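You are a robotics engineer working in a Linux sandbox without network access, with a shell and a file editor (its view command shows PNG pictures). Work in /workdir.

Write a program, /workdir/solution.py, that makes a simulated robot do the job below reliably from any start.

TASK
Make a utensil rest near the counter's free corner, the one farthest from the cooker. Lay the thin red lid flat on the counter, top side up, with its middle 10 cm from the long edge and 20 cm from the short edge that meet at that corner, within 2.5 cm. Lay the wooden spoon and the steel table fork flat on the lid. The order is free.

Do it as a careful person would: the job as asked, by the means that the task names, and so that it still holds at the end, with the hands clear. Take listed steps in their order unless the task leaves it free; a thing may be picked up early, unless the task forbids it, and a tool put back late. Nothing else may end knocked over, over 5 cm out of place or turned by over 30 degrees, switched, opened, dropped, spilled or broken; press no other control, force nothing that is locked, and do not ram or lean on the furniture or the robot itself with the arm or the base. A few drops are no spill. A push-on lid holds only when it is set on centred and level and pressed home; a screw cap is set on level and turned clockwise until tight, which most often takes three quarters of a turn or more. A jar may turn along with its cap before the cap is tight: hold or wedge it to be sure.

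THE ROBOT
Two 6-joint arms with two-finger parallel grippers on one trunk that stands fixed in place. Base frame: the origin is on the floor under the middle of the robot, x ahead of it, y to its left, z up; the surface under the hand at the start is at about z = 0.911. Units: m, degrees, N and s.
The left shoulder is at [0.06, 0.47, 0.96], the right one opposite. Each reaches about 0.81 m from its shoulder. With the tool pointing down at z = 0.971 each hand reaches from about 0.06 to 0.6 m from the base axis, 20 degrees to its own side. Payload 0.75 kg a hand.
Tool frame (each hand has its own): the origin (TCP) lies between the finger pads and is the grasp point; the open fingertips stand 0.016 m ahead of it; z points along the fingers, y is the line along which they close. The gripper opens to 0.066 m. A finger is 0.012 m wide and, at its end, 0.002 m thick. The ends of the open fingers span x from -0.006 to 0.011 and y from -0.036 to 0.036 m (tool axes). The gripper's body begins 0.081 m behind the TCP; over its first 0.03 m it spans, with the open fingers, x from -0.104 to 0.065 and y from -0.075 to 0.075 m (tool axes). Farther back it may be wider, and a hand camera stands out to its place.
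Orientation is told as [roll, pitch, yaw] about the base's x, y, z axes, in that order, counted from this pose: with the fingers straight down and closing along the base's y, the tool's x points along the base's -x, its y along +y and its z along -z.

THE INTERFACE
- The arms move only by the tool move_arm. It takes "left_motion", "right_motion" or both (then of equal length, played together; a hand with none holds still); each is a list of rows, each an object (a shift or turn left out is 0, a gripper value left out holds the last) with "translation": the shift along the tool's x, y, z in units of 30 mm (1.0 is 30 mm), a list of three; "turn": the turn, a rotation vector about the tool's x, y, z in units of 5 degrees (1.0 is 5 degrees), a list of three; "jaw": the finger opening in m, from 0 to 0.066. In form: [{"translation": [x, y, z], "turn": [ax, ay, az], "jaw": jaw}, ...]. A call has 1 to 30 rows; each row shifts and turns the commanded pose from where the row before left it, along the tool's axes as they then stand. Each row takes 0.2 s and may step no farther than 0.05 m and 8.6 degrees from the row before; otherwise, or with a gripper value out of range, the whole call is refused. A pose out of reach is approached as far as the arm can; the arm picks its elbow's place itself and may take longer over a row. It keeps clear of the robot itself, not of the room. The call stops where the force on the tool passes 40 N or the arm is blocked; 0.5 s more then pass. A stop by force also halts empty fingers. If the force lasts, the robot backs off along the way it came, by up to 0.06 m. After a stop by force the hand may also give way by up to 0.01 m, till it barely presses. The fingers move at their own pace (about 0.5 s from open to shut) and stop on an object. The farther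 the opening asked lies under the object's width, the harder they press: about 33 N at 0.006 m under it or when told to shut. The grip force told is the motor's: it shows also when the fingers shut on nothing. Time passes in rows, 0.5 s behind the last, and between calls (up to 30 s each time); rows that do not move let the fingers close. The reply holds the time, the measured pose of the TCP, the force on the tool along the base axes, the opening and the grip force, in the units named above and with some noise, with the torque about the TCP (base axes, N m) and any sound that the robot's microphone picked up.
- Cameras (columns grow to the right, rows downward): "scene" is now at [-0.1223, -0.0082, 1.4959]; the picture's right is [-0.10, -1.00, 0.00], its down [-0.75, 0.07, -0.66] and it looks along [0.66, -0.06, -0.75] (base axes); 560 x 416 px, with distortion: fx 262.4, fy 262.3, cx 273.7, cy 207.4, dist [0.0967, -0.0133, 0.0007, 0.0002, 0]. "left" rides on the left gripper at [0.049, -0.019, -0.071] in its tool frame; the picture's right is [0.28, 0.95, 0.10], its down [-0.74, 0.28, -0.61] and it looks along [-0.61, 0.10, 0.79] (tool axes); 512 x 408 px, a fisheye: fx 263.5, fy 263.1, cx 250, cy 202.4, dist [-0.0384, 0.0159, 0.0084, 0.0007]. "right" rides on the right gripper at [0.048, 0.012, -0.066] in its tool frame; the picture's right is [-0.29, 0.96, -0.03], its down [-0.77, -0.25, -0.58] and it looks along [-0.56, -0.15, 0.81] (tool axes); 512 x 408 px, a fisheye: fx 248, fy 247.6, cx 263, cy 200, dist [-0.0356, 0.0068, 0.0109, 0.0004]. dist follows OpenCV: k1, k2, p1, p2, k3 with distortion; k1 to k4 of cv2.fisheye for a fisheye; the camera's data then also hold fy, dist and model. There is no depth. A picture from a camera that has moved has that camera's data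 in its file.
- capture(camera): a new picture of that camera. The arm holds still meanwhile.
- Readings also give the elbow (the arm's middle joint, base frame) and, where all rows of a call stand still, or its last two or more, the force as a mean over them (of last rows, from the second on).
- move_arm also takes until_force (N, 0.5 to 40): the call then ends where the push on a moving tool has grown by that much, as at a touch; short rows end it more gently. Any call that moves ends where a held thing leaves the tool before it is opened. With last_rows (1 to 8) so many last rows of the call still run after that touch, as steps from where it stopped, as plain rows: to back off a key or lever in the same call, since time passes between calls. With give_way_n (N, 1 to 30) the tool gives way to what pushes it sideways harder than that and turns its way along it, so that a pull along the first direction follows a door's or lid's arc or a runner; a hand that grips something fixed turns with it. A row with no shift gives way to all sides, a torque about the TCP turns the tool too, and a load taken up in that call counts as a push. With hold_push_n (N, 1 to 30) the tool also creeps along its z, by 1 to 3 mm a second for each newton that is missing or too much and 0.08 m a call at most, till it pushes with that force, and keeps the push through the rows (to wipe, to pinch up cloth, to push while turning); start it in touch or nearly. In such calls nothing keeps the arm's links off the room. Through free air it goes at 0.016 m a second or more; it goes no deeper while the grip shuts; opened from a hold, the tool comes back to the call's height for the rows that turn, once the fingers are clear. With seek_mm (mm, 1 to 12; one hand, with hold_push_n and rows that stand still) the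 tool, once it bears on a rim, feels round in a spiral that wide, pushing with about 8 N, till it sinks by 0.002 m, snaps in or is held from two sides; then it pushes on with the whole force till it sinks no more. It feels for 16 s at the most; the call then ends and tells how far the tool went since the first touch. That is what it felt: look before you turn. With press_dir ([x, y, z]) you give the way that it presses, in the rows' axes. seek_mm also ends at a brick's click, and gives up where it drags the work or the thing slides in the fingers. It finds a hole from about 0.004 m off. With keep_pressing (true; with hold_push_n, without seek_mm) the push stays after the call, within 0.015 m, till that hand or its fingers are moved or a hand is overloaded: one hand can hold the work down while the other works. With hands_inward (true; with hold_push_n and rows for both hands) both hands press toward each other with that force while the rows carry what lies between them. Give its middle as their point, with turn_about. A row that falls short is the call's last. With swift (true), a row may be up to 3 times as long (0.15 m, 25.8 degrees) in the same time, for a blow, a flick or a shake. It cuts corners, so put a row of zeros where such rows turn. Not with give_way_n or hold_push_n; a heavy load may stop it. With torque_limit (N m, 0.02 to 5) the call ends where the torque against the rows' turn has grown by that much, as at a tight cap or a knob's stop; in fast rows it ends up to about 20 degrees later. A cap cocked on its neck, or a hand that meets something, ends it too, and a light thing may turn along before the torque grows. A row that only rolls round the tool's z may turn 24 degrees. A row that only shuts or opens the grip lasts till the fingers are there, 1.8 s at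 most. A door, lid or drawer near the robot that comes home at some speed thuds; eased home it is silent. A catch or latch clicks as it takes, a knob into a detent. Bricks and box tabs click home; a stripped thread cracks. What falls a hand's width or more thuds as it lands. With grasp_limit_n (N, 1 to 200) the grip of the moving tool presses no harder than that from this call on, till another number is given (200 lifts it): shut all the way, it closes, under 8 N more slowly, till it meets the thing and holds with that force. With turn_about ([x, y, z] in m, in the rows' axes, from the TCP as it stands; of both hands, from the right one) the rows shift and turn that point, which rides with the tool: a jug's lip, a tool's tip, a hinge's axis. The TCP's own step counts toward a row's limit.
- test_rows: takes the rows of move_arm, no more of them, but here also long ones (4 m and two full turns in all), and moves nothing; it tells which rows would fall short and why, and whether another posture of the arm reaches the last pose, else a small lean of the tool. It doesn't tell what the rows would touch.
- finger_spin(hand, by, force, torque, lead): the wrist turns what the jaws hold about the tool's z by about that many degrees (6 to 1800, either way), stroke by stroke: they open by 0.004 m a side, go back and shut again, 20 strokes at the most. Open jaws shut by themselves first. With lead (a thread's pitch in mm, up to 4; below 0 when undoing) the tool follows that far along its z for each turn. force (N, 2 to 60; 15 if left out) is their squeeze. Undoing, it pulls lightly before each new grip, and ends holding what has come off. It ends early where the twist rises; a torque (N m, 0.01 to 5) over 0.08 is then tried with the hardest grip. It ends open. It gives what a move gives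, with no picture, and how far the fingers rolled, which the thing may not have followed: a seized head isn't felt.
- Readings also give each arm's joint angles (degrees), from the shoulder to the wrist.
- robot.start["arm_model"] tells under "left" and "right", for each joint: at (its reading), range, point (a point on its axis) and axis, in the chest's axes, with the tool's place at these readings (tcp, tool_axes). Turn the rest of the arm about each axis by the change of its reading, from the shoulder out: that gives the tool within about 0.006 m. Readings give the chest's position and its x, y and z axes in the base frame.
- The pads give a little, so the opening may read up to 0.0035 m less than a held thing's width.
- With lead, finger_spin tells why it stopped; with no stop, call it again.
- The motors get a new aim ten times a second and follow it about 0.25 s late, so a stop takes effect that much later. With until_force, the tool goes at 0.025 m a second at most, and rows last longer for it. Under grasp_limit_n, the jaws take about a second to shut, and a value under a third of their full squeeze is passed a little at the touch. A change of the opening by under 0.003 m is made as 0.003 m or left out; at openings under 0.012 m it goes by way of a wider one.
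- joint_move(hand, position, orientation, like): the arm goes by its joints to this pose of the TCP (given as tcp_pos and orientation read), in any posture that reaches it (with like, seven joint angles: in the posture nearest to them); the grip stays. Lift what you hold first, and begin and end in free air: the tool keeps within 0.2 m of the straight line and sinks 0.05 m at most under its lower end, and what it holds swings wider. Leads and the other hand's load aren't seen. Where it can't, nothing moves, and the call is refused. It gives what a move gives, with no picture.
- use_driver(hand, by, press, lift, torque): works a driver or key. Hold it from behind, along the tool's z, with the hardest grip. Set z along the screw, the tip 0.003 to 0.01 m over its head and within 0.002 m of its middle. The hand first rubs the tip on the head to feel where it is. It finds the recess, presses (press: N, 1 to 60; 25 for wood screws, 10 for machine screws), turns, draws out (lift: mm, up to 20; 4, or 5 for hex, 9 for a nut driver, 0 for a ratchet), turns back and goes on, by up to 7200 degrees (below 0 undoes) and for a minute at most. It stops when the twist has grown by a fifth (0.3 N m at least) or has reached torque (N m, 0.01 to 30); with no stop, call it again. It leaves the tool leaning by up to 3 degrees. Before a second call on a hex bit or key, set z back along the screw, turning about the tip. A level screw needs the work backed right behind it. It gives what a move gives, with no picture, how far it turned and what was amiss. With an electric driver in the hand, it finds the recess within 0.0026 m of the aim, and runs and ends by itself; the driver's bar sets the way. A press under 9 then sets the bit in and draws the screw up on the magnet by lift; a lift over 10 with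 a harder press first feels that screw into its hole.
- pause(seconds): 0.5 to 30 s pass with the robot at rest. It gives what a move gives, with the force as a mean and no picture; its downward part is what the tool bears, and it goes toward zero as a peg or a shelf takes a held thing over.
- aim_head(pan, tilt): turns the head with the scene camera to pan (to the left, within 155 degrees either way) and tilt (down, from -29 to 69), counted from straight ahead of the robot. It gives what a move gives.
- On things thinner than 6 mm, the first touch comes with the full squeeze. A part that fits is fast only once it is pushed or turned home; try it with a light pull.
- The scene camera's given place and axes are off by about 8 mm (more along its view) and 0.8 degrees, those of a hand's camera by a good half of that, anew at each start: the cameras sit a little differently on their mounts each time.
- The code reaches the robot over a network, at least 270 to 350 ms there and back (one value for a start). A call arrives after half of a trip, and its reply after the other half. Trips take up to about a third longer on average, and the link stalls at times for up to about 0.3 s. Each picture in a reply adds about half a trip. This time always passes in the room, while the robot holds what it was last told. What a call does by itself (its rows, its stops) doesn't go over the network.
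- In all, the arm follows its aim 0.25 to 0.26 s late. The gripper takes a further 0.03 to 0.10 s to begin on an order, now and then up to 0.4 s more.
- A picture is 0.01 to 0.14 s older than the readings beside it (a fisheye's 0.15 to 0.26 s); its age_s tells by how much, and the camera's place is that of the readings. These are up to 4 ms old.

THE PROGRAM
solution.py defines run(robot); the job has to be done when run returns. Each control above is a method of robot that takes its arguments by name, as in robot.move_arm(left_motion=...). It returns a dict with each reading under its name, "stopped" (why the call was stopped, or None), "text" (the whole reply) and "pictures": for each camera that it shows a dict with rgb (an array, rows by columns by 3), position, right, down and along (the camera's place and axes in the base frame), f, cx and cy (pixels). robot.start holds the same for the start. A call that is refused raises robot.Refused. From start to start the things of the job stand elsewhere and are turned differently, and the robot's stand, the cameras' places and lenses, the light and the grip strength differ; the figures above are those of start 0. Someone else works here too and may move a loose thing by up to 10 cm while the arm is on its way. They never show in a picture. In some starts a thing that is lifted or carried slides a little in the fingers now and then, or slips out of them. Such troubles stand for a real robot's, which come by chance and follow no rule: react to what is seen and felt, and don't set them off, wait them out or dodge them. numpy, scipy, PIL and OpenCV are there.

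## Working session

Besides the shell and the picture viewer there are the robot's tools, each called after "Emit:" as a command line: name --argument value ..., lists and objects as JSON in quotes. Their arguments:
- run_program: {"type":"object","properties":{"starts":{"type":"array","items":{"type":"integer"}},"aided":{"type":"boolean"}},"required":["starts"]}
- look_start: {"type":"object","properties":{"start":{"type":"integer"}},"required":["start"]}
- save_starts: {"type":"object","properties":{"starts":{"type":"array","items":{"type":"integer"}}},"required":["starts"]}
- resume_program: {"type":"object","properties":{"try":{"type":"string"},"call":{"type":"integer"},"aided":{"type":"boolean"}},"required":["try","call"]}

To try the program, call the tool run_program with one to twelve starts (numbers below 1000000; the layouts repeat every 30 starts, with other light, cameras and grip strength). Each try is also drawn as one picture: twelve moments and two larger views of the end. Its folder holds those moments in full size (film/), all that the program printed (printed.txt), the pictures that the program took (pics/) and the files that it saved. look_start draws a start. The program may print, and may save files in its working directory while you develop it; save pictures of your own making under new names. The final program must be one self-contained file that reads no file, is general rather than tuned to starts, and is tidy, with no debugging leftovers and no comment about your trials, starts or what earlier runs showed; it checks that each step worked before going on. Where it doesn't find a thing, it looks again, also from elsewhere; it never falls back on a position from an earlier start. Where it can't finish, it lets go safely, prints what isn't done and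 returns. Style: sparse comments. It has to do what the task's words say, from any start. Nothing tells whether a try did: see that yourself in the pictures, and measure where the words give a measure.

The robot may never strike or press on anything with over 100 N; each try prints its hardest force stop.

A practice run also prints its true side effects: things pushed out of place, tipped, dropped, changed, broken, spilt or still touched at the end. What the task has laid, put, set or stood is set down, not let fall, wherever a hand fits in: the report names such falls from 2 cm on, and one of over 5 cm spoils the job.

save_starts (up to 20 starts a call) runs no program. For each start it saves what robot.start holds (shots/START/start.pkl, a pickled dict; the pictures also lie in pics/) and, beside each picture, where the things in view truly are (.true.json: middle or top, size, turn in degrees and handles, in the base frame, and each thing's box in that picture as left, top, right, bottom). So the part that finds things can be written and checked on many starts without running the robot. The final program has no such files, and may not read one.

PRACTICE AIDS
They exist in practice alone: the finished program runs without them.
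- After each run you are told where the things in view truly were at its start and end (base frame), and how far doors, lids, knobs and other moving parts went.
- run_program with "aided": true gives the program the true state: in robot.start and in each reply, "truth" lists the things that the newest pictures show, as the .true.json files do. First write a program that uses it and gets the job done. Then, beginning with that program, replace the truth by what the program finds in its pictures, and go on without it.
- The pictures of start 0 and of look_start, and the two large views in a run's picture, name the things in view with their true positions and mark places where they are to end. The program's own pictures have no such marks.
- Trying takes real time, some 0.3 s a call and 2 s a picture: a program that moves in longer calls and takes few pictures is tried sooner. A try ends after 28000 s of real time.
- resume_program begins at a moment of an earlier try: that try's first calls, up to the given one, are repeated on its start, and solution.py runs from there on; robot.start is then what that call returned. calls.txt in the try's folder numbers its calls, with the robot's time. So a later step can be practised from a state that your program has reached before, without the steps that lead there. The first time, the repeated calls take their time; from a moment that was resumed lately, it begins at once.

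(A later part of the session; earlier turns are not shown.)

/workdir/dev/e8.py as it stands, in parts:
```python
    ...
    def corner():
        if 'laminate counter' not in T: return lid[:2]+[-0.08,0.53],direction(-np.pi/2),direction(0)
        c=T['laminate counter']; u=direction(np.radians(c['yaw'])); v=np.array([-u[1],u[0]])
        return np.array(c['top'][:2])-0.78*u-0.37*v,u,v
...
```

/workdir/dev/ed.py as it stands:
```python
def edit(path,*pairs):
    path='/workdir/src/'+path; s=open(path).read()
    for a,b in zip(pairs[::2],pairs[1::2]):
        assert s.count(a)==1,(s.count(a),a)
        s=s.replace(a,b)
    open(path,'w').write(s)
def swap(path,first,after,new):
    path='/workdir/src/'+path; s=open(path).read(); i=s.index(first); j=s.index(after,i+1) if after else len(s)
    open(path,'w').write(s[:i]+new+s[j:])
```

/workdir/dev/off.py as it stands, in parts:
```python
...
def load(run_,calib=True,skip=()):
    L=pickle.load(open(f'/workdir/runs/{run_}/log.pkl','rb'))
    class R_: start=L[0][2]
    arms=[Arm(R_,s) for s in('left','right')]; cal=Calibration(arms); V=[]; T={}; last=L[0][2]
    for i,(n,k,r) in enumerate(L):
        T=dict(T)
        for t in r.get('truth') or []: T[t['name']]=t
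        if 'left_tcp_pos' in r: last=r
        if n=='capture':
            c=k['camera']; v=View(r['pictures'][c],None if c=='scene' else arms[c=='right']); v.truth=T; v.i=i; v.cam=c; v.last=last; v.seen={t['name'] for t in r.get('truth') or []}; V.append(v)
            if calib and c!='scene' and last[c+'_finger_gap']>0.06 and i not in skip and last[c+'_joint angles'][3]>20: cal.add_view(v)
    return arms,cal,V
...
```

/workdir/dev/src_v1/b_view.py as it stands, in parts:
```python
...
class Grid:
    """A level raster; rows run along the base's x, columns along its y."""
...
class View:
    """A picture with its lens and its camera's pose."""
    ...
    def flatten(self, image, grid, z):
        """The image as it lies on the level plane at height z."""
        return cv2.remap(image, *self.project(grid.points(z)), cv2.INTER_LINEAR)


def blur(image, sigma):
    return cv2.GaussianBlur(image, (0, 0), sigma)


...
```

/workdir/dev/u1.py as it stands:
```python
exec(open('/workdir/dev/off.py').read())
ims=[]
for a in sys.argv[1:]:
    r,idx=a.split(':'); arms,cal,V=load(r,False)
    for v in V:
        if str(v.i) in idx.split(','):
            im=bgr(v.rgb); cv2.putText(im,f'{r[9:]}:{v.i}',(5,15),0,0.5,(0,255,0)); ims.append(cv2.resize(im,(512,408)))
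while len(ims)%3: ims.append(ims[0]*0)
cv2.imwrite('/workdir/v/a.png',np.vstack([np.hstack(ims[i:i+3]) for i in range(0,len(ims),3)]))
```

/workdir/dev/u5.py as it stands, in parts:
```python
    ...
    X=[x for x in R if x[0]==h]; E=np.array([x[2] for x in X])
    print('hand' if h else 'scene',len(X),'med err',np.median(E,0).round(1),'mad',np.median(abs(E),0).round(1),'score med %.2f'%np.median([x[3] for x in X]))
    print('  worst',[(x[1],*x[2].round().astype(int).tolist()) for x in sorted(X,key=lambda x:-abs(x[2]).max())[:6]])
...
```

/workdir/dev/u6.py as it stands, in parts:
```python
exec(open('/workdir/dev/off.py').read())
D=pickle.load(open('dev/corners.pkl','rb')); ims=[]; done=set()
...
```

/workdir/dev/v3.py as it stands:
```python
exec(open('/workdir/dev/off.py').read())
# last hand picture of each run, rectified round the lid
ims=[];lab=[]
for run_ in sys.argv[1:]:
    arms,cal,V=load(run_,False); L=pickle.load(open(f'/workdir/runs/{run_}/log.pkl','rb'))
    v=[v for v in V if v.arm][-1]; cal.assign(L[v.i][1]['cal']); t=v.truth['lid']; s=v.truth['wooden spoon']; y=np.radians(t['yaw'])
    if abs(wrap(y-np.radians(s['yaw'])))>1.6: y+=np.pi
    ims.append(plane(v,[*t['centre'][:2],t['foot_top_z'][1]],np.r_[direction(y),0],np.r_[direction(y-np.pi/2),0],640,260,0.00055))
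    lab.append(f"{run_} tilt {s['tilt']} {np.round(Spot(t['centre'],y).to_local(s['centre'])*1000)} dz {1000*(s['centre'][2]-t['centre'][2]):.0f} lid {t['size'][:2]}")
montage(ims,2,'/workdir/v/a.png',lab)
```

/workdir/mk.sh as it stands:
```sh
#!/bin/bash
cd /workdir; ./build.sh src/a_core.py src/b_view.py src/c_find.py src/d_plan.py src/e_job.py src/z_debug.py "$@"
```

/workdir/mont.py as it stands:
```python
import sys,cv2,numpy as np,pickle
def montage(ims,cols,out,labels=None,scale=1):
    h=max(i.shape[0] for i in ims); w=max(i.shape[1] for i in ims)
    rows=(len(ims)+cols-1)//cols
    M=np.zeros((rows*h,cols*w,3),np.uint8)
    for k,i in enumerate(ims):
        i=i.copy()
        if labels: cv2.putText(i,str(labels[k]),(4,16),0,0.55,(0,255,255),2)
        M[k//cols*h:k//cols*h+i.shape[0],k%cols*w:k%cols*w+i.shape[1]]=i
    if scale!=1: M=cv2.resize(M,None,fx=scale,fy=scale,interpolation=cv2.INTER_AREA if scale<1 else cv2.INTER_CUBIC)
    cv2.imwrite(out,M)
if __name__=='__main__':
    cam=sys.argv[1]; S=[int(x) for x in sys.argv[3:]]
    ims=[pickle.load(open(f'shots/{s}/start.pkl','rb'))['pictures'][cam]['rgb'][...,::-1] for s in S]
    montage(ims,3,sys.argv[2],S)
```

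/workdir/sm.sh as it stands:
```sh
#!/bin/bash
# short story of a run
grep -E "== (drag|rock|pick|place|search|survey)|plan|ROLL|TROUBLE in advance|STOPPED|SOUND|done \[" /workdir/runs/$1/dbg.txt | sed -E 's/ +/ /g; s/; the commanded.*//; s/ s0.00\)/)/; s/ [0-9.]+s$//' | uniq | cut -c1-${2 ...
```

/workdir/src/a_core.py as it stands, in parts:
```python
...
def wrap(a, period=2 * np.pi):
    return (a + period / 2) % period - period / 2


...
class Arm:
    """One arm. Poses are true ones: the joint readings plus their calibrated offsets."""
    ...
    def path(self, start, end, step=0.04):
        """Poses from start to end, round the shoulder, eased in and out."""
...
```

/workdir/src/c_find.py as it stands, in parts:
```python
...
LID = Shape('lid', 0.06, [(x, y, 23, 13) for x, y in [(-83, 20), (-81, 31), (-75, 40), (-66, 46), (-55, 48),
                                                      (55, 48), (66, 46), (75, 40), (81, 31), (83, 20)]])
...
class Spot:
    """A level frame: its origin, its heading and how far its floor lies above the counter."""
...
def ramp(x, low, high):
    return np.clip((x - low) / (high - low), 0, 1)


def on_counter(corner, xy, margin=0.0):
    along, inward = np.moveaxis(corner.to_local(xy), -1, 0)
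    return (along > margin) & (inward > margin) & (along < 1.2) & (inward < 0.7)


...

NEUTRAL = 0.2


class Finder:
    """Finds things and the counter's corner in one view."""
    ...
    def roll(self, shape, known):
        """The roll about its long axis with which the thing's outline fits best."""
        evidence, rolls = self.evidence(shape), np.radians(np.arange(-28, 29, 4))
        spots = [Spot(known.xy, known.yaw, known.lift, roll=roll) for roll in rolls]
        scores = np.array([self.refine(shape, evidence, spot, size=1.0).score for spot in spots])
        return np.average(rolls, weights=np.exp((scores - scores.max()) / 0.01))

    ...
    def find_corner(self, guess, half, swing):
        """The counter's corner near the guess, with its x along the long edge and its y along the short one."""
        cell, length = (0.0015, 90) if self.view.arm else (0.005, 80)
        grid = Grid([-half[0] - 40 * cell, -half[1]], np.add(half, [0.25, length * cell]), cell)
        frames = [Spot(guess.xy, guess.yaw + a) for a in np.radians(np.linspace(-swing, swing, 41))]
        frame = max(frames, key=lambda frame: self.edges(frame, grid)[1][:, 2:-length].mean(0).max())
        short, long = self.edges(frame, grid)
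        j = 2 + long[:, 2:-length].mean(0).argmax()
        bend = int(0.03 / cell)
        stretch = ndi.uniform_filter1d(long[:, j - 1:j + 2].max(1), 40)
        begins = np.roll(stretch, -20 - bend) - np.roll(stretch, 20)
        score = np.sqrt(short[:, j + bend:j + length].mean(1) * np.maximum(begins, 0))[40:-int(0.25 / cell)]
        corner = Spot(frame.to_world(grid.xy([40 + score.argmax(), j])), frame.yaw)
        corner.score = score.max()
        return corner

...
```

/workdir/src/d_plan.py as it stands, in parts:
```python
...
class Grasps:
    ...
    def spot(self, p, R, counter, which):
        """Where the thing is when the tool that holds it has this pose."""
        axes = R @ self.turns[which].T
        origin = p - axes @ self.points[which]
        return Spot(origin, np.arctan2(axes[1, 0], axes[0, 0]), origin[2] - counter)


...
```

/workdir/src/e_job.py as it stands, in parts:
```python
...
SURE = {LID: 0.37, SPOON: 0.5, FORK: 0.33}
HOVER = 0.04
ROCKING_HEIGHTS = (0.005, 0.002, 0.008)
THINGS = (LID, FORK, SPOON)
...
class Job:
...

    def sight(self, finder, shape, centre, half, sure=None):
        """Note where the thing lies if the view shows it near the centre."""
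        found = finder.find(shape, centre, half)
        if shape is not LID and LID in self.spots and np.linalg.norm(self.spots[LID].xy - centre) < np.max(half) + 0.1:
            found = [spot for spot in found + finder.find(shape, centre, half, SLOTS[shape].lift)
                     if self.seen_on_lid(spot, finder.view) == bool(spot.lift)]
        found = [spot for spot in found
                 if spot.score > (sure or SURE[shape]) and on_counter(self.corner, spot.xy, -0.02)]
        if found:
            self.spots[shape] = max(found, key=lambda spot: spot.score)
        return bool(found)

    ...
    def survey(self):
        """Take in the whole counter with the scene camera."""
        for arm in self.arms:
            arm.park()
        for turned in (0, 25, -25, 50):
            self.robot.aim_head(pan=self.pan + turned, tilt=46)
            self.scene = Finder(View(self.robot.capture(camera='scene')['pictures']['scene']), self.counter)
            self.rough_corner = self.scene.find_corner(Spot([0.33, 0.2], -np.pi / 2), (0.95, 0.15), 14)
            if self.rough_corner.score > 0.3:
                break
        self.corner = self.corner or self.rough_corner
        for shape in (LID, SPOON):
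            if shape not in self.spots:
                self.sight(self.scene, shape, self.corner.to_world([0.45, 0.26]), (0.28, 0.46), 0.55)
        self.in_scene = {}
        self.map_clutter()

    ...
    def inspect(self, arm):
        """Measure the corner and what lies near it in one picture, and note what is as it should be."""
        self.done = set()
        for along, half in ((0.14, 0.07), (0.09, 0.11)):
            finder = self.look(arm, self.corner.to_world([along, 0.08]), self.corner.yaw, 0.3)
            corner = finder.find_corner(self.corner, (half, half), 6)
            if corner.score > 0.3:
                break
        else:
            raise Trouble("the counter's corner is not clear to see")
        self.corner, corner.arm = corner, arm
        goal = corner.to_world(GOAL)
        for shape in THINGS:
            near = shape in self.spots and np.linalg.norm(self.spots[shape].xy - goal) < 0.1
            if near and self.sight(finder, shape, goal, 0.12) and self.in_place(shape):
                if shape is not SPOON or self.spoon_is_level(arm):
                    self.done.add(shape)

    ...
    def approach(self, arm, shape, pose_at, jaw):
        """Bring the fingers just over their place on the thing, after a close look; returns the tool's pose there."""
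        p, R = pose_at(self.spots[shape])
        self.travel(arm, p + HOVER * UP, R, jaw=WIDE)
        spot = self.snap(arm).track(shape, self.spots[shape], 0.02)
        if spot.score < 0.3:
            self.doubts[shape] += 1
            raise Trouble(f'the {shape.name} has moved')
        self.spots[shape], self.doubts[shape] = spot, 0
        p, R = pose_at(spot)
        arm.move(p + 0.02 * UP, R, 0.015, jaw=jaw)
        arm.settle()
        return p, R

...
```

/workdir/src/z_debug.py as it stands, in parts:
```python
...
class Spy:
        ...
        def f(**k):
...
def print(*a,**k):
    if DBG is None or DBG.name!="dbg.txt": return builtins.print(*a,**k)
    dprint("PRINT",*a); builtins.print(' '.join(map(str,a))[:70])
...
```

View /workdir/v/a.png

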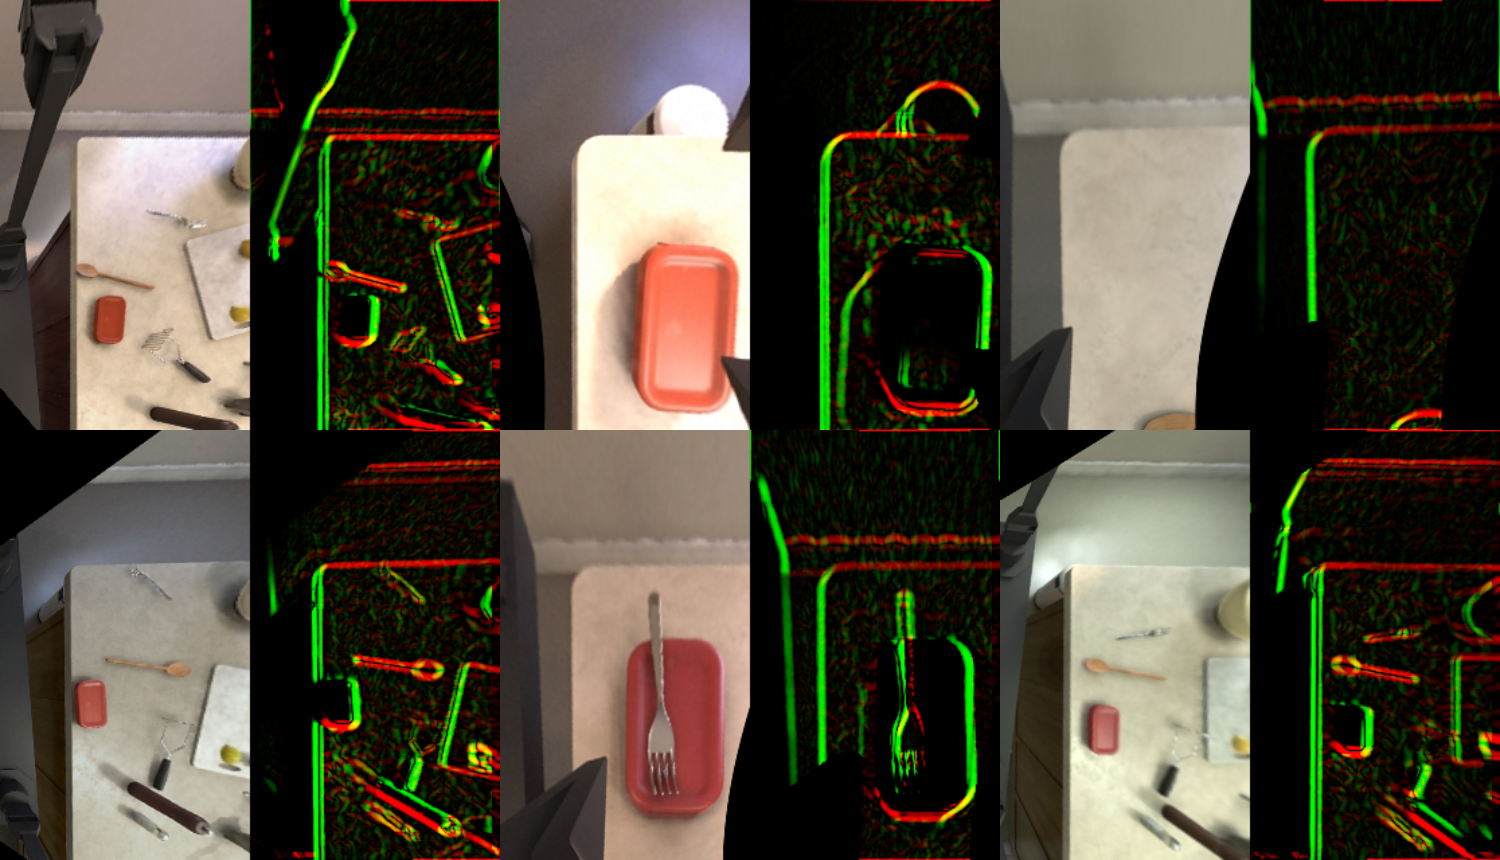

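```bash
cd /workdir && python3 - <<'E'
exec(open('/workdir/dev/ed.py').read())
edit('c_find.py','''        j = 2 + long[:, 2:-length].mean(0).argmax()
        bend = int(0.03 / cell)
''','''        # Of two lines close together, the outer one is the foot of the worktop's side.
        lines = long.mean(0)
        j = 2 + (lines - 0.5 * np.roll(ndi.maximum_filter1d(lines, 5), -6))[2:-length].argmax()
        bend, inset = int(0.03 / cell), round(0.0065 / cell)
''','''        score = np.sqrt(short[:, j + bend:j + length].mean(1) * np.maximum(begins, 0))[40:-int(0.25 / cell)]
''','''        rounded = np.roll(ndi.maximum_filter(np.minimum(short, long), 3)[:, j + inset], -inset)
        score = np.sqrt(short[:, j + bend:j + length].mean(1) * np.maximum(begins, 0) * ramp(rounded, -0.15, 0.35))
        score = score[40:-int(0.25 / cell)]
''')
E
python3 dev/u5.py
```

```text
hand 168 med err [-0.   0.7] mad [0.8 0.9] score med 0.75
  worst [('127:30', -5, -13), ('1000:38', 0, 8), ('98:62', 0, 7), ('1000:57', 1, 7), ('128:37', 7, 2), ('1000:21', 3, 7)]
  low 1010:39 0.36/0.12; 1010:19 0.40/0.14; 1010:21 0.43/0.12; 1006:101 0.50/0.46; 1006:120 0.54/0.40; 127:30 0.56/0.39; 129:115 0.57/0.14; 74:17 0.60/0.13;
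  false 1006:101 0.50/0.46; 1006:120 0.54/0.40; 127:30 0.56/0.39; 1010:39 0.36/0.12; 1010:19 0.40/0.14; 1010:21 0.43/0.12; 129:115 0.57/0.14; 74:17 0.60/0.13;
scene 66 med err [-0.   0.5] mad [0.5 3.2] score med 0.69
  worst [('128:8', -5, 35), ('128:8', 0, 30), ('88:8', 0, 30), ('88:8', -5, 29), ('1007:8', 0, 29), ('87:8', -1, 28)]
  low 87:8 0.41/0.36; 87:8 0.43/0.37; 141:8 0.49/0.17; 141:10 0.50/0.21; 129:8 0.51/0.18; 121:8 0.51/0.15; 121:8 0.51/0.14; 79:8 0.52/0.26;
  false 87:8 0.41/0.36; 87:8 0.43/0.37; 1000:8 0.53/0.34; 1003:8 0.65/0.46; 79:8 0.52/0.26; 1002:8 0.72/0.45; 124:8 0.65/0.38; 1011:8 0.66/0.38;
```

```bash
cd /workdir && cat > dev/u7.py <<'E'
exec(open('/workdir/dev/off.py').read())
import json
R=[]
for n in range(200,320):
    try: st=pickle.load(open(f'shots/{n}/start.pkl','rb'))
    except Exception: continue
    class R_: start=st
    arms=[Arm(R_,s) for s in('left','right')]
    row={'n':n}
    for c,a in(('scene',None),('left',arms[0]),('right',arms[1])):
        v=View(st['pictures'][c],a); f=Finder(v,0.911); rgb=v.rgb[::2,::2]
        row[c+' clip']=((np.percentile(rgb,99.7,axis=(0,1))-rgb).min(2)<5).mean()
        row[c+' dark']=-f.bare.mean(); row[c+' warm']=f.bare[0]-f.bare[2]; row[c+' cold']=f.bare[2]-f.bare[0]; row[c+' green']=2*f.bare[1]-f.bare[0]-f.bare[2]
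        m=abs(f.log-f.bare).max(2)<0.2; row[c+' noise']=np.median(abs(f.log-blur(f.log,1.5)).mean(2)[m])*100
        if not a:
            g=v.flatten(f.log,Grid([0.35,-0.5],[0.7,0.2],0.01),0.911).mean(2); row['uneven']=np.subtract(*np.percentile(g,[95,50]))
            row['floor']=np.median(f.log[100:200,20:120].mean(2))-f.bare.mean()
    R.append(row)
for k in list(R[0])[1:]:
    o=sorted(R,key=lambda r:-r[k]); print(k,'med %.2f'%o[len(o)//2][k],' '.join(f"{r['n']}:{r[k]:.2f}" for r in o[:5]))
E
python3 dev/u7.py
```

```text
scene clip med 0.02 304:0.14 274:0.13 306:0.12 316:0.11 263:0.11
scene dark med -5.25 299:-4.89 273:-4.92 289:-4.93 226:-4.96 220:-5.02
scene warm med 0.22 295:0.40 240:0.40 309:0.37 216:0.37 280:0.37
scene cold med -0.22 213:0.04 303:0.04 319:-0.02 243:-0.02 226:-0.08
scene green med 0.06 299:0.24 262:0.24 301:0.23 294:0.22 282:0.22
scene noise med 0.58 293:0.93 258:0.91 233:0.90 266:0.87 315:0.84
uneven med 0.19 317:0.68 267:0.49 233:0.46 313:0.44 217:0.42
floor med -0.40 289:0.07 308:-0.03 303:-0.05 311:-0.09 253:-0.10
left clip med 0.02 203:0.38 290:0.36 316:0.31 255:0.31 315:0.31
left dark med -5.35 229:-4.94 310:-4.98 243:-5.04 212:-5.09 266:-5.11
left warm med 0.18 232:0.34 316:0.33 286:0.33 258:0.33 209:0.32
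left cold med -0.18 242:0.15 318:0.10 303:0.04 288:0.02 273:0.01
left green med 0.04 214:0.23 281:0.22 205:0.21 204:0.21 207:0.20
left noise med 0.32 315:0.67 217:0.55 307:0.55 232:0.55 228:0.54
right clip med 0.02 264:0.40 283:0.35 300:0.34 301:0.28 282:0.28
right dark med -5.33 215:-4.99 271:-5.04 311:-5.07 266:-5.08 218:-5.08
right warm med 0.22 254:0.45 264:0.38 286:0.37 299:0.35 249:0.35
right cold med -0.22 318:-0.04 273:-0.05 233:-0.07 210:-0.08 230:-0.09
right green med 0.06 309:0.28 299:0.24 213:0.23 234:0.20 261:0.19
right noise med 0.37 215:0.75 277:0.65 216:0.65 228:0.60 225:0.59
```

```bash
cd /workdir && python3 - <<'E'
exec(open('/workdir/dev/ed.py').read())
swap('c_find.py','        bend, inset = int(0.03','        corner = Spot(frame','''        bend, radius = int(0.03 / cell), CORNER_RADIUS / cell
        long = ndi.maximum_filter1d(long, 3)
        stretch = ndi.uniform_filter1d(long[:, j], 40)
        begins = np.roll(stretch, -20 - bend) - np.roll(stretch, 20)
        arc = [(i, round(radius - np.sqrt(radius ** 2 - max(radius - i, 0) ** 2))) for i in range(bend // 6, bend)]
        rounded = ramp(np.mean([np.roll(long[:, j + k], -i) for i, k in arc], axis=0), 0.05, 0.4)
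        score = np.sqrt(short[:, j + bend:j + length].mean(1) * np.maximum(begins, 0) * rounded)[40:-int(0.25 / cell)]
''')
edit('c_find.py','NEUTRAL = 0.2\n','NEUTRAL = 0.2\nCORNER_RADIUS = 0.022\n')
E
python3 dev/u5.py; python3 - <<'E'
import sys; sys.path.insert(0,'/workdir')
from mont import *
S=[304,274,306,299,317,289,308,303,295]
montage([pickle.load(open(f'shots/{s}/start.pkl','rb'))['pictures']['scene']['rgb'][...,::-1] for s in S],3,'v/a.png',S,0.75)
E
```

```text
hand 168 med err [-0.1  0.7] mad [0.8 0.9] score med 0.75
  worst [('127:30', -5, -13), ('1000:38', 0, 8), ('98:62', 0, 7), ('1000:57', 1, 7), ('128:37', 7, 2), ('1000:21', 3, 7)]
  low 1010:39 0.40/0.19; 1010:19 0.45/0.16; 1010:21 0.48/0.18; 1006:101 0.53/0.21; 1006:120 0.54/0.28; 127:30 0.56/0.15; 129:115 0.57/0.20; 74:17 0.60/0.16;
  false 1010:39 0.40/0.19; 1006:120 0.54/0.28; 1010:19 0.45/0.16; 1010:21 0.48/0.18; 1006:101 0.53/0.21; 129:115 0.57/0.20; 127:30 0.56/0.15; 84:56 0.64/0.21;
scene 66 med err [-0.   0.5] mad [0.5 3.2] score med 0.69
  worst [('128:8', -5, 35), ('128:8', 0, 30), ('88:8', 0, 30), ('88:8', -5, 29), ('1007:8', 0, 29), ('87:8', -1, 28)]
  low 141:8 0.49/0.17; 129:8 0.51/0.22; 121:8 0.51/0.17; 121:8 0.51/0.17; 141:10 0.51/0.21; 79:8 0.52/0.25; 129:8 0.52/0.22; 87:8 0.53/0.39;
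  false 87:8 0.53/0.39; 87:8 0.53/0.39; 124:8 0.65/0.49; 1000:8 0.53/0.34; 1003:8 0.65/0.46; 64:8 0.66/0.47; 94:8 0.70/0.49; 132:8 0.68/0.48;
```

View /workdir/v/a.png

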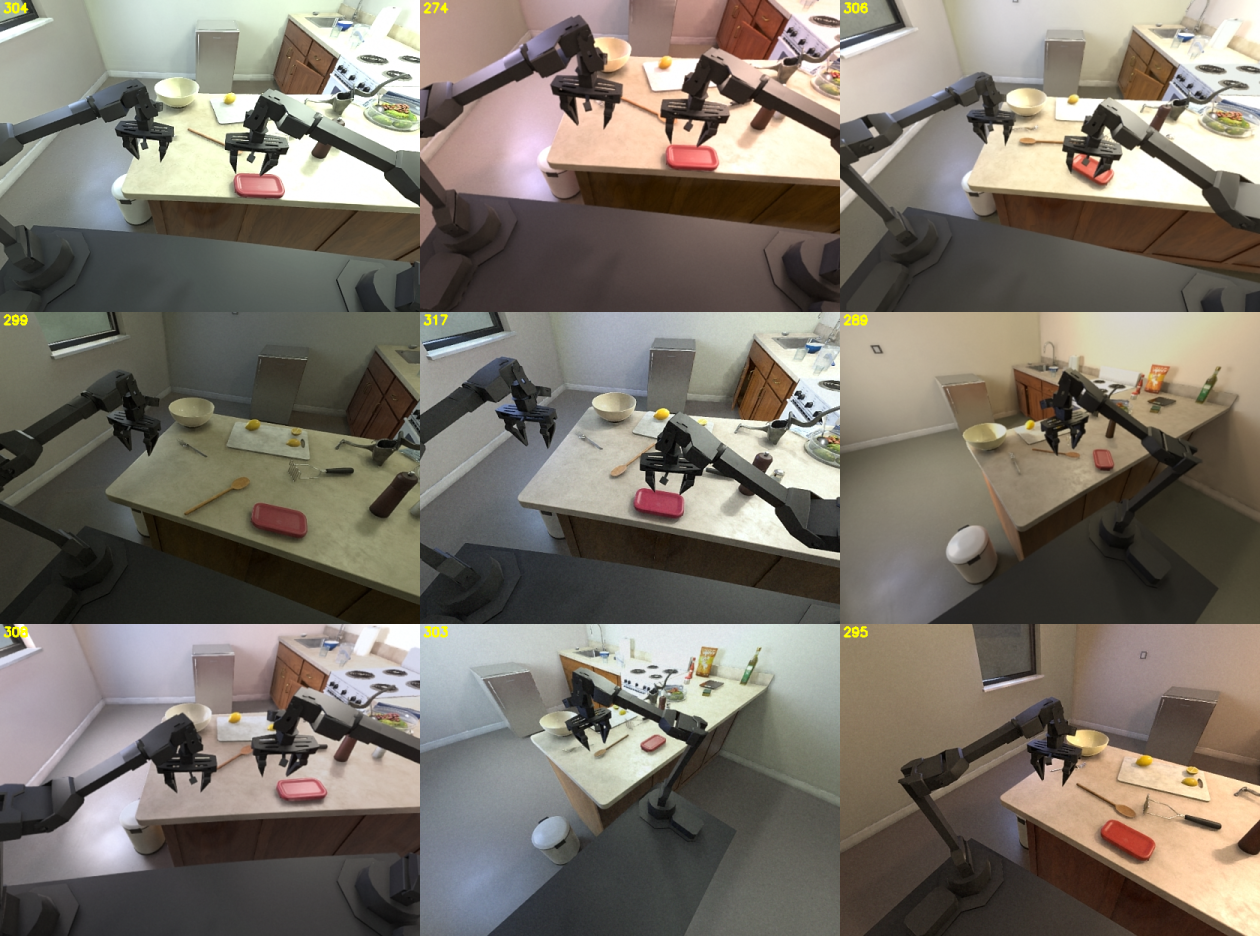

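```bash
cd /workdir && python3 - <<'E'
exec(open('/workdir/dev/ed.py').read())
edit('e_job.py','''        found = [spot for spot in found
                 if spot.score > (sure or SURE[shape]) and on_counter(self.corner, spot.xy, -0.02)]
''','''        found = [spot for spot in found if on_counter(self.corner, spot.xy, -0.02)
                 and spot.score > (FAINT if self.expected(shape, spot) else sure or SURE[shape])]
''','''    def sight(self''','''    def expected(self, shape, spot):
        known, period = self.spots.get(shape), np.pi if shape is LID else 2 * np.pi
        return known and np.linalg.norm(spot.xy - known.xy) < 0.03 and abs(wrap(spot.yaw - known.yaw, period)) < 0.1

    def sight(self''','HOVER = 0.04\n','FAINT = 0.27\nHOVER = 0.04\n',
'if spot.score < 0.3:','if spot.score < FAINT:',
'''        for turned in (0, 25, -25, 50):
            self.robot.aim_head(pan=self.pan + turned, tilt=46)
            self.scene = Finder(View(self.robot.capture(camera='scene')['pictures']['scene']), self.counter)
            self.rough_corner = self.scene.find_corner(Spot([0.33, 0.2], -np.pi / 2), (0.95, 0.15), 14)
            if self.rough_corner.score > 0.3:
                break
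''','''        sights = []
        for turned in (0, 25, -25, 50):
            self.robot.aim_head(pan=self.pan + turned, tilt=46)
            scene = Finder(View(self.robot.capture(camera='scene')['pictures']['scene']), self.counter)
            sights.append((scene, scene.find_corner(Spot([0.33, 0.2], -np.pi / 2), (0.95, 0.15), 14)))
            self.scene, self.rough_corner = max(sights, key=lambda sight: sight[1].score)
            if self.rough_corner.score > 0.55 - 0.05 * len(sights):
                break
''','''        self.done = set()
        for along, half in ((0.14, 0.07), (0.09, 0.11)):
''','''        self.done, self.corner.arm = set(), None
        for along, half, sure in ((0.14, 0.07, 0.35), (0.09, 0.2, 0.4), (0.12, 0.05, 0.2)):
''','''            if corner.score > 0.3:
''','''            if corner.score > sure:
''')
E
./mk.sh; awk 'length>120' src/[a-e]*.py
```

```text
1575 solution.py
```

Emit:
run_program --starts '[304,306,316,299,289,317,308,303,203,290,264,283]' --aided true

```text
start 304: the program ran to its end; ended at 436 s after 164 calls; force stops 0; side effects: none; picture: runs/039_start304/film.png
truly, at the start (base frame, m): lid middle [0.349, -0.166, 0.928], turned -87.0 degrees; wooden spoon middle [0.605, 0.006, 0.917], turned -120.0 degrees; fork middle [0.661, 0.243, 0.92], turned -133.0 degrees; pepper mill head middle [0.556, -0.439, 1.052], turned to 0.0 degrees (shut 0.0, open 360.0)
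truly, at the end (base frame, m): lid middle [0.394, 0.133, 0.928], turned -86.0 degrees; laminate counter top [0.706, -0.449, 0.909], turned -87.0 degrees; wooden spoon middle [0.605, 0.006, 0.917], turned -120.0 degrees; fork middle [0.372, 0.156, 0.944], turned -87.0 degrees
truly, parts that move: pepper mill head turns from 0 (shut) to 360 (open) degrees: 0 at the start, 0 to 0 on the way, 0 at the end
the spoon has moved
the spoon has moved
the spoon has moved
the spoon has moved
the spoon has moved
the spoon has moved
the spoon has moved
the spoon has moved
the spoon has moved
the spoon has moved
the spoon has moved
the spoon has moved
Not in place: spoon
calls 165 t 436

start 306: the program ran to its end; ended at 307 s after 119 calls; force stops 0; side effects: none; picture: runs/039_start306/film.png
truly, at the start (base frame, m): lid middle [0.448, -0.097, 0.93], turned -121.0 degrees; laminate counter top [0.745, -0.365, 0.912], turned -84.0 degrees; wooden spoon middle [0.596, 0.103, 0.919], turned 99.0 degrees; fork middle [0.672, 0.269, 0.922], turned -73.0 degrees
truly, at the end (base frame, m): lid middle [0.382, 0.203, 0.93], turned -80.0 degrees; laminate counter top [0.745, -0.365, 0.912], turned -84.0 degrees; wooden spoon middle [0.408, 0.173, 0.945], turned 99.0 degrees; fork middle [0.365, 0.22, 0.947], turned -84.0 degrees
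truly, parts that move: pepper mill head turns from 0 (shut) to 360 (open) degrees: 0 at the start, 0 to 0 on the way, 0 at the end; citrus press lever turns from 143 (shut) to 0 (open) degrees: -0 at the start, -0 to -0 on the way, -0 at the end
the left arm stopped: stopped in row 1 (left hand): the held thing lef
The spoon and the fork lie on the lid near the corner.
calls 120 t 307

start 316: the program ran to its end; ended at 301 s after 109 calls; force stops 0; side effects: wooden spoon doesn't lie flat; picture: runs/039_start316/film.png
truly, at the start (base frame, m): lid middle [0.363, -0.24, 0.919], turned -63.0 degrees; laminate counter top [0.637, -0.439, 0.9], turned -92.0 degrees; wooden spoon middle [0.567, -0.158, 0.908], turned -10.0 degrees; fork middle [0.584, 0.114, 0.912], turned -36.0 degrees; potato masher middle [0.594, -0.366, 0.93], turned 98.0 degrees; pepper mill head middle [0.54, -0.511, 1.043], turned to 0.0 degrees (shut 0.0, open 360.0); pepper mill middle [0.54, -0.511, 0.96], turned -127.0 degrees
truly, at the end (base frame, m): lid middle [0.367, 0.17, 0.919], turned -91.0 degrees; laminate counter top [0.637, -0.439, 0.9], turned -92.0 degrees; wooden spoon middle [0.385, 0.14, 0.934], turned 89.0 degrees; fork middle [0.35, 0.198, 0.935], turned -94.0 degrees
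truly, parts that move: pepper mill head turns from 0 (shut) to 360 (open) degrees: 0 at the start, 0 to 0 on the way, 0 at the end
The spoon and the fork lie on the lid near the corner.
calls 110 t 301

start 299: the program ran to its end; ended at 222 s after 93 calls; force stops 0; side effects: none; picture: runs/039_start299/film.png
truly, at the start (base frame, m): lid middle [0.364, -0.049, 0.934], turned -86.0 degrees; laminate counter top [0.656, -0.218, 0.915], turned -90.0 degrees; wooden spoon middle [0.406, 0.168, 0.923], turned -35.0 degrees; fork middle [0.655, 0.382, 0.925], turned 68.0 degrees; pepper mill head middle [0.532, -0.363, 1.058], turned to 0.0 degrees (shut 0.0, open 360.0); pepper mill middle [0.532, -0.363, 0.975], turned -95.0 degrees; salt shaker middle [0.567, -0.475, 0.959], turned -48.0 degrees
truly, at the end (base frame, m): lid middle [0.376, 0.381, 0.934], turned -91.0 degrees; laminate counter top [0.656, -0.218, 0.915], turned -90.0 degrees; wooden spoon middle [0.397, 0.416, 0.949], turned -91.0 degrees; fork middle [0.358, 0.359, 0.95], turned 88.0 degrees
truly, parts that move: pepper mill head turns from 0 (shut) to 360 (open) degrees: 0 at the start, 0 to 0 on the way, 0 at the end
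The spoon and the fork lie on the lid near the corner.
calls 94 t 221

start 289: the program ran to its end; ended at 260 s after 116 calls; force stops 0; side effects: none; picture: runs/039_start289/film.png
truly, at the start (base frame, m): lid middle [0.371, -0.705, 0.934], turned -37.0 degrees; laminate counter top [0.662, -0.921, 0.915], turned -88.0 degrees; wooden spoon middle [0.583, -0.523, 0.923], turned -138.0 degrees; fork middle [0.616, -0.281, 0.927], turned -10.0 degrees
truly, at the end (base frame, m): lid middle [0.354, -0.329, 0.934], turned -87.0 degrees; laminate counter top [0.662, -0.921, 0.915], turned -88.0 degrees; wooden spoon middle [0.379, -0.366, 0.949], turned 93.0 degrees; fork middle [0.336, -0.304, 0.951], turned -88.0 degrees
truly, parts that move: cutlery cupboard drawer slides from 0 (shut) to 380 (open) mm: 59.6 at the start, 59.6 to 59.6 on the way, 59.6 at the end; pepper mill head turns from 0 (shut) to 360 (open) degrees: 0 at the start, 0 to 0 on the way, 0 at the end
the right arm stopped: stopped in row 6 (right hand): the held thing l
the right arm stopped: stopped in row 5 (right hand): the held thing l
The spoon and the fork lie on the lid near the corner.
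calls 117 t 260

start 317: the program ran to its end; ended at 197 s after 83 calls; force stops 0; side effects: none; picture: runs/039_start317/film.png
truly, at the start (base frame, m): lid middle [0.363, -0.014, 0.925], turned -94.0 degrees; laminate counter top [0.66, -0.321, 0.907], turned -93.0 degrees; wooden spoon middle [0.605, 0.103, 0.915], turned 149.0 degrees; fork middle [0.711, 0.352, 0.918], turned 55.0 degrees; pepper mill head middle [0.486, -0.332, 1.05], turned to 0.0 degrees (shut 0.0, open 360.0); potato masher middle [0.564, -0.179, 0.937], turned 84.0 degrees; pepper mill middle [0.486, -0.332, 0.966], turned -119.0 degrees
truly, at the end (base frame, m): lid middle [0.401, 0.293, 0.925], turned -92.0 degrees; laminate counter top [0.66, -0.321, 0.907], turned -93.0 degrees; wooden spoon middle [0.421, 0.33, 0.94], turned -92.0 degrees; fork middle [0.381, 0.27, 0.942], turned 88.0 degrees
truly, parts that move: pepper mill head turns from 0 (shut) to 360 (open) degrees: 0 at the start, 0 to 0 on the way, 0 at the end
The spoon and the fork lie on the lid near the corner.
calls 84 t 197

start 308: the program ran to its end; ended at 387 s after 144 calls; force stops 0; side effects: none; picture: runs/039_start308/film.png
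truly, at the start (base frame, m): lid middle [0.396, -0.36, 0.923], turned -89.0 degrees; laminate counter top [0.693, -0.546, 0.905], turned -91.0 degrees; wooden spoon middle [0.613, -0.124, 0.912], turned -52.0 degrees; fork middle [0.669, 0.089, 0.916], turned -30.0 degrees
truly, at the end (base frame, m): lid middle [0.42, 0.057, 0.923], turned -96.0 degrees; laminate counter top [0.693, -0.546, 0.905], turned -91.0 degrees; wooden spoon middle [0.436, 0.028, 0.938], turned 84.0 degrees; fork middle [0.404, 0.079, 0.94], turned -95.0 degrees
truly, parts that move: pepper mill head turns from 0 (shut) to 360 (open) degrees: 0 at the start, 0 to 0 on the way, 0 at the end
the right arm stopped: stopped in row 5 (right hand): the held thing l
The spoon and the fork lie on the lid near the corner.
calls 145 t 386

start 303: the program ran to its end; ended at 238 s after 101 calls; force stops 0; side effects: none; picture: runs/039_start303/film.png
truly, at the start (base frame, m): lid middle [0.356, -0.777, 0.928], turned -91.0 degrees; wooden spoon middle [0.537, -0.601, 0.917], turned 94.0 degrees; fork middle [0.663, -0.439, 0.921], turned 71.0 degrees
truly, at the end (base frame, m): lid middle [0.322, -0.466, 0.928], turned -94.0 degrees; laminate counter top [0.58, -1.079, 0.91], turned -93.0 degrees; wooden spoon middle [0.341, -0.5, 0.943], turned 87.0 degrees; fork middle [0.302, -0.488, 0.945], turned 87.0 degrees
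truly, parts that move: pepper mill head turns from 0 (shut) to 360 (open) degrees: 0 at the start, 0 to 0 on the way, 0 at the end
the counter's corner is not clear to see
The spoon and the fork lie on the lid near the corner.
calls 102 t 237

start 203: the program ran to its end; ended at 176 s after 75 calls; force stops 0; side effects: none; picture: runs/039_start203/film.png
truly, at the start (base frame, m): lid middle [0.403, -0.142, 0.937], turned -95.0 degrees; laminate counter top [0.689, -0.322, 0.918], turned -90.0 degrees; wooden spoon middle [0.472, 0.058, 0.926], turned 151.0 degrees; fork middle [0.548, 0.169, 0.929], turned -23.0 degrees
truly, at the end (base frame, m): lid middle [0.408, 0.277, 0.937], turned -82.0 degrees; laminate counter top [0.689, -0.322, 0.918], turned -90.0 degrees; wooden spoon middle [0.434, 0.245, 0.952], turned 98.0 degrees; fork middle [0.388, 0.295, 0.953], turned -82.0 degrees
truly, parts that move: pepper mill head turns from 0 (shut) to 360 (open) degrees: 0 at the start, 0 to 0 on the way, 0 at the end
The spoon and the fork lie on the lid near the corner.
calls 76 t 176

start 290: the program ran to its end; ended at 356 s after 135 calls; force stops 0; side effects: none; picture: runs/039_start290/film.png
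truly, at the start (base frame, m): lid middle [0.357, -0.144, 0.934], turned -90.0 degrees; laminate counter top [0.648, -0.307, 0.915], turned -90.0 degrees; wooden spoon middle [0.469, -0.019, 0.923], turned 180.0 degrees; fork middle [0.63, 0.125, 0.926], turned 28.0 degrees
truly, at the end (base frame, m): lid middle [0.355, 0.291, 0.934], turned -90.0 degrees; laminate counter top [0.648, -0.307, 0.915], turned -90.0 degrees; wooden spoon middle [0.371, 0.328, 0.949], turned -90.0 degrees; fork middle [0.334, 0.269, 0.95], turned 90.0 degrees
truly, parts that move: pepper mill head turns from 0 (shut) to 360 (open) degrees: 0 at the start, 0 to 0 on the way, 0 at the end
the spoon has moved
the left arm stopped: stopped in row 1 (left hand): the held thing lef
The spoon and the fork lie on the lid near the corner.
calls 136 t 356

start 264: the program ran to its end; ended at 214 s after 92 calls; force stops 0; side effects: none; picture: runs/039_start264/film.png
truly, at the start (base frame, m): lid middle [0.41, 0.187, 0.936], turned -100.0 degrees; laminate counter top [0.684, 0.049, 0.917], turned -95.0 degrees; wooden spoon middle [0.453, 0.341, 0.925], turned 161.0 degrees; fork middle [0.69, 0.542, 0.928], turned -23.0 degrees; sponge middle [0.576, -0.624, 0.934]; pepper mill head middle [0.573, -0.172, 1.06], turned to 0.0 degrees (shut 0.0, open 360.0); pepper mill middle [0.573, -0.172, 0.977], turned -123.0 degrees
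truly, at the end (base frame, m): lid middle [0.445, 0.673, 0.936], turned -99.0 degrees; laminate counter top [0.684, 0.049, 0.917], turned -95.0 degrees; wooden spoon middle [0.456, 0.632, 0.951], turned 81.0 degrees; fork middle [0.429, 0.699, 0.952], turned -96.0 degrees
truly, parts that move: pepper mill head turns from 0 (shut) to 360 (open) degrees: 0 at the start, 0 to 0 on the way, 0 at the end
The spoon and the fork lie on the lid near the corner.
calls 93 t 214

start 283: the program ran to its end; ended at 203 s after 91 calls; force stops 0; side effects: none; picture: runs/039_start283/film.png
truly, at the start (base frame, m): lid middle [0.338, -0.08, 0.93], turned -91.0 degrees; laminate counter top [0.678, -0.385, 0.911], turned -91.0 degrees; wooden spoon middle [0.607, 0.281, 0.919], turned -41.0 degrees; fork middle [0.496, 0.167, 0.922], turned 96.0 degrees; pepper mill head middle [0.545, -0.427, 1.054], turned to 0.0 degrees (shut 0.0, open 360.0); salt shaker middle [0.514, -0.494, 0.955], turned -78.0 degrees; pepper mill middle [0.545, -0.427, 0.971], turned -118.0 degrees; potato masher middle [0.554, -0.191, 0.941], turned 127.0 degrees
truly, at the end (base frame, m): lid middle [0.404, 0.219, 0.93], turned -91.0 degrees; laminate counter top [0.678, -0.385, 0.911], turned -91.0 degrees; wooden spoon middle [0.426, 0.256, 0.945], turned -92.0 degrees; fork middle [0.384, 0.197, 0.946], turned 89.0 degrees
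truly, parts that move: pepper mill head turns from 0 (shut) to 360 (open) degrees: 0 at the start, 0 to 0 on the way, 0 at the end
the fork has moved
The spoon and the fork lie on the lid near the corner.
calls 92 t 203
```

```bash
cd /workdir && grep -E "(find|track) spoon" runs/039_start304/dbg.txt | sed -E 's/ +/ /g' | cut -c1-130 | head -14; echo; ./sm.sh 039_start316 | tail -9; echo; grep -E "corner|== (insp|surv|calib)|cal " runs/039_start303/dbg.txt | sed -E 's/ +/ /g' | head -14
```

```text
 [8] find spoon half (0.28, 0.46) (0.586,0.012,-119° l0.0 s0.74) seen 1.00 size 0.97 next [0.33, 0.18] err [ 4. -20.] 1° tilt 0 z 
 [8] find spoon half (0.28, 0.46) (0.555,0.016,-119° l0.0275 s0.69) seen 1.00 size 0.97 next [0.28, 0.19] err [ 17. -49.] 1° tilt 
 [8] track spoon half 0.04 (0.586,0.012,-119° l0.0 s0.74) seen 1.00 size 0.97 next [] err [ 4. -19.] 1° tilt 0 z [0.909, 0.925]
 [21] track spoon half 0.035 (0.596,0.003,-120° l0.0 s0.89) seen 1.00 size 0.97 next [] err [ 7. -6.] 0° tilt 0 z [0.909, 0.925]
 [41] track spoon half 0.035 (0.602,0.011,-120° l0.0 s0.84) seen 1.00 size 0.97 next [] err [-3. -5.] -0° tilt 0 z [0.909, 0.925]
 [50] track spoon half 0.035 (0.599,0.006,-120° l0.0 s0.52) seen 0.65 size 0.97 next [] err [ 3. -5.] 0° tilt 0 z [0.909, 0.925]
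 [77] find spoon half 0.14 (0.598,0.000,-120° l0.0 s0.49) seen 0.88 size 0.97 next [0.21, 0.2] err [ 9. -3.] 0° tilt 0 z [0.909, 0
 [79] track spoon half 0.02 (0.599,0.001,-120° l0.0 s0.24) seen 0.82 size 0.97 next [] err [ 7. -3.] -0° tilt 0 z [0.909, 0.925]
 [83] find spoon half 0.14 (0.598,-0.000,-120° l0.0 s0.59) seen 0.88 size 0.97 next [0.2, 0.2] err [ 9. -3.] 0° tilt 0 z [0.909, 0
 [85] track spoon half 0.02 (0.598,0.001,-120° l0.0 s0.23) seen 0.82 size 0.97 next [] err [ 8. -3.] -0° tilt 0 z [0.909, 0.925]
 [89] find spoon half 0.14 (0.597,-0.000,-120° l0.0 s0.59) seen 0.89 size 0.97 next [0.2, 0.2] err [ 9. -4.] 0° tilt 0 z [0.909, 0
 [91] track spoon half 0.02 (0.598,0.000,-121° l0.0 s0.24) seen 0.82 size 0.97 next [] err [ 8. -3.] -1° tilt 0 z [0.909, 0.925]
 [97] find spoon half (0.28, 0.46) (0.588,0.013,-119° l0.0 s0.74) seen 1.00 size 0.97 next [0.3, 0.18] err [ 3. -18.] 1° tilt 0 z 
 [97] find spoon half (0.28, 0.46) (0.556,0.015,-119° l0.0275 s0.69) seen 1.00 size 0.97 next [0.26, 0.18] err [ 16. -47.] 1° tilt

[73] == place left fork 
 done ['fork', 'lid'] lid at [0.197 0.0989] fork [26. 17.] 179°
 plan spoon [] 1 lay spoon:r 4.4 [-25 42°] -> (0.389,0.135,89° l0.0275)
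 done ['fork', 'lid'] lid at [0.2011 0.0986] fork [29. 16.] 180°
 plan spoon [] 1 lay spoon:r 3.8 [-25 42°] -> (0.388,0.136,89° l0.0275)
[89] == pick right spoon 
[96] == place right spoon 
 [106] ROLL -4.7 err [ 3. -0.] 1° tilt 14 z [0.92, 0.948]
 done ['fork', 'lid', 'spoon'] lid at [0.1988 0.0978] fork [34. 16.] 177° spoon [-27. -17.] 1°

[0] == survey
 corner (0.248,-0.257,-92° l0.0 s0.59)
[9] == calibrate right 
 cal right [-0. -0. -0.1 -0.1 -0.9 0.4] [-0.1 -0.2 1.7] [-0. -0.2 0. ] z 0.9125 pairs 3 n 65 med 0.39 in 0.97
[27] == inspect right
 corner (0.239,-0.186,-93° l0.0 s0.00)
 corner (0.239,-0.264,-94° l0.0 s0.28)
 corner (0.237,-0.266,-94° l0.0 s0.13)
 TROUBLE in inspect the counter's corner is not clear to see
 TROUBLE in advance the counter's corner is not clear to see
PRINT the counter's corner is not clear to see
[33] == inspect right
 corner (0.239,-0.186,-93° l0.0 s0.00)
 corner (0.237,-0.263,-94° l0.0 s0.58)
```

```bash
cd /workdir && python3 dev/u1.py 039_start304:77,79 039_start316:106 039_start303:29,31,33; grep -n "" dev/v3.py | head -30
```

```text
1:exec(open('/workdir/dev/off.py').read())
2:# last hand picture of each run, rectified round the lid
3:ims=[];lab=[]
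4:for run_ in sys.argv[1:]:
5:    arms,cal,V=load(run_,False); L=pickle.load(open(f'/workdir/runs/{run_}/log.pkl','rb'))
6:    v=[v for v in V if v.arm][-1]; cal.assign(L[v.i][1]['cal']); t=v.truth['lid']; s=v.truth['wooden spoon']; y=np.radians(t['yaw'])
7:    if abs(wrap(y-np.radians(s['yaw'])))>1.6: y+=np.pi
8:    ims.append(plane(v,[*t['centre'][:2],t['foot_top_z'][1]],np.r_[direction(y),0],np.r_[direction(y-np.pi/2),0],640,260,0.00055))
9:    lab.append(f"{run_} tilt {s['tilt']} {np.round(Spot(t['centre'],y).to_local(s['centre'])*1000)} dz {1000*(s['centre'][2]-t['centre'][2]):.0f} lid {t['size'][:2]}")
10:montage(ims,2,'/workdir/v/a.png',lab)
```

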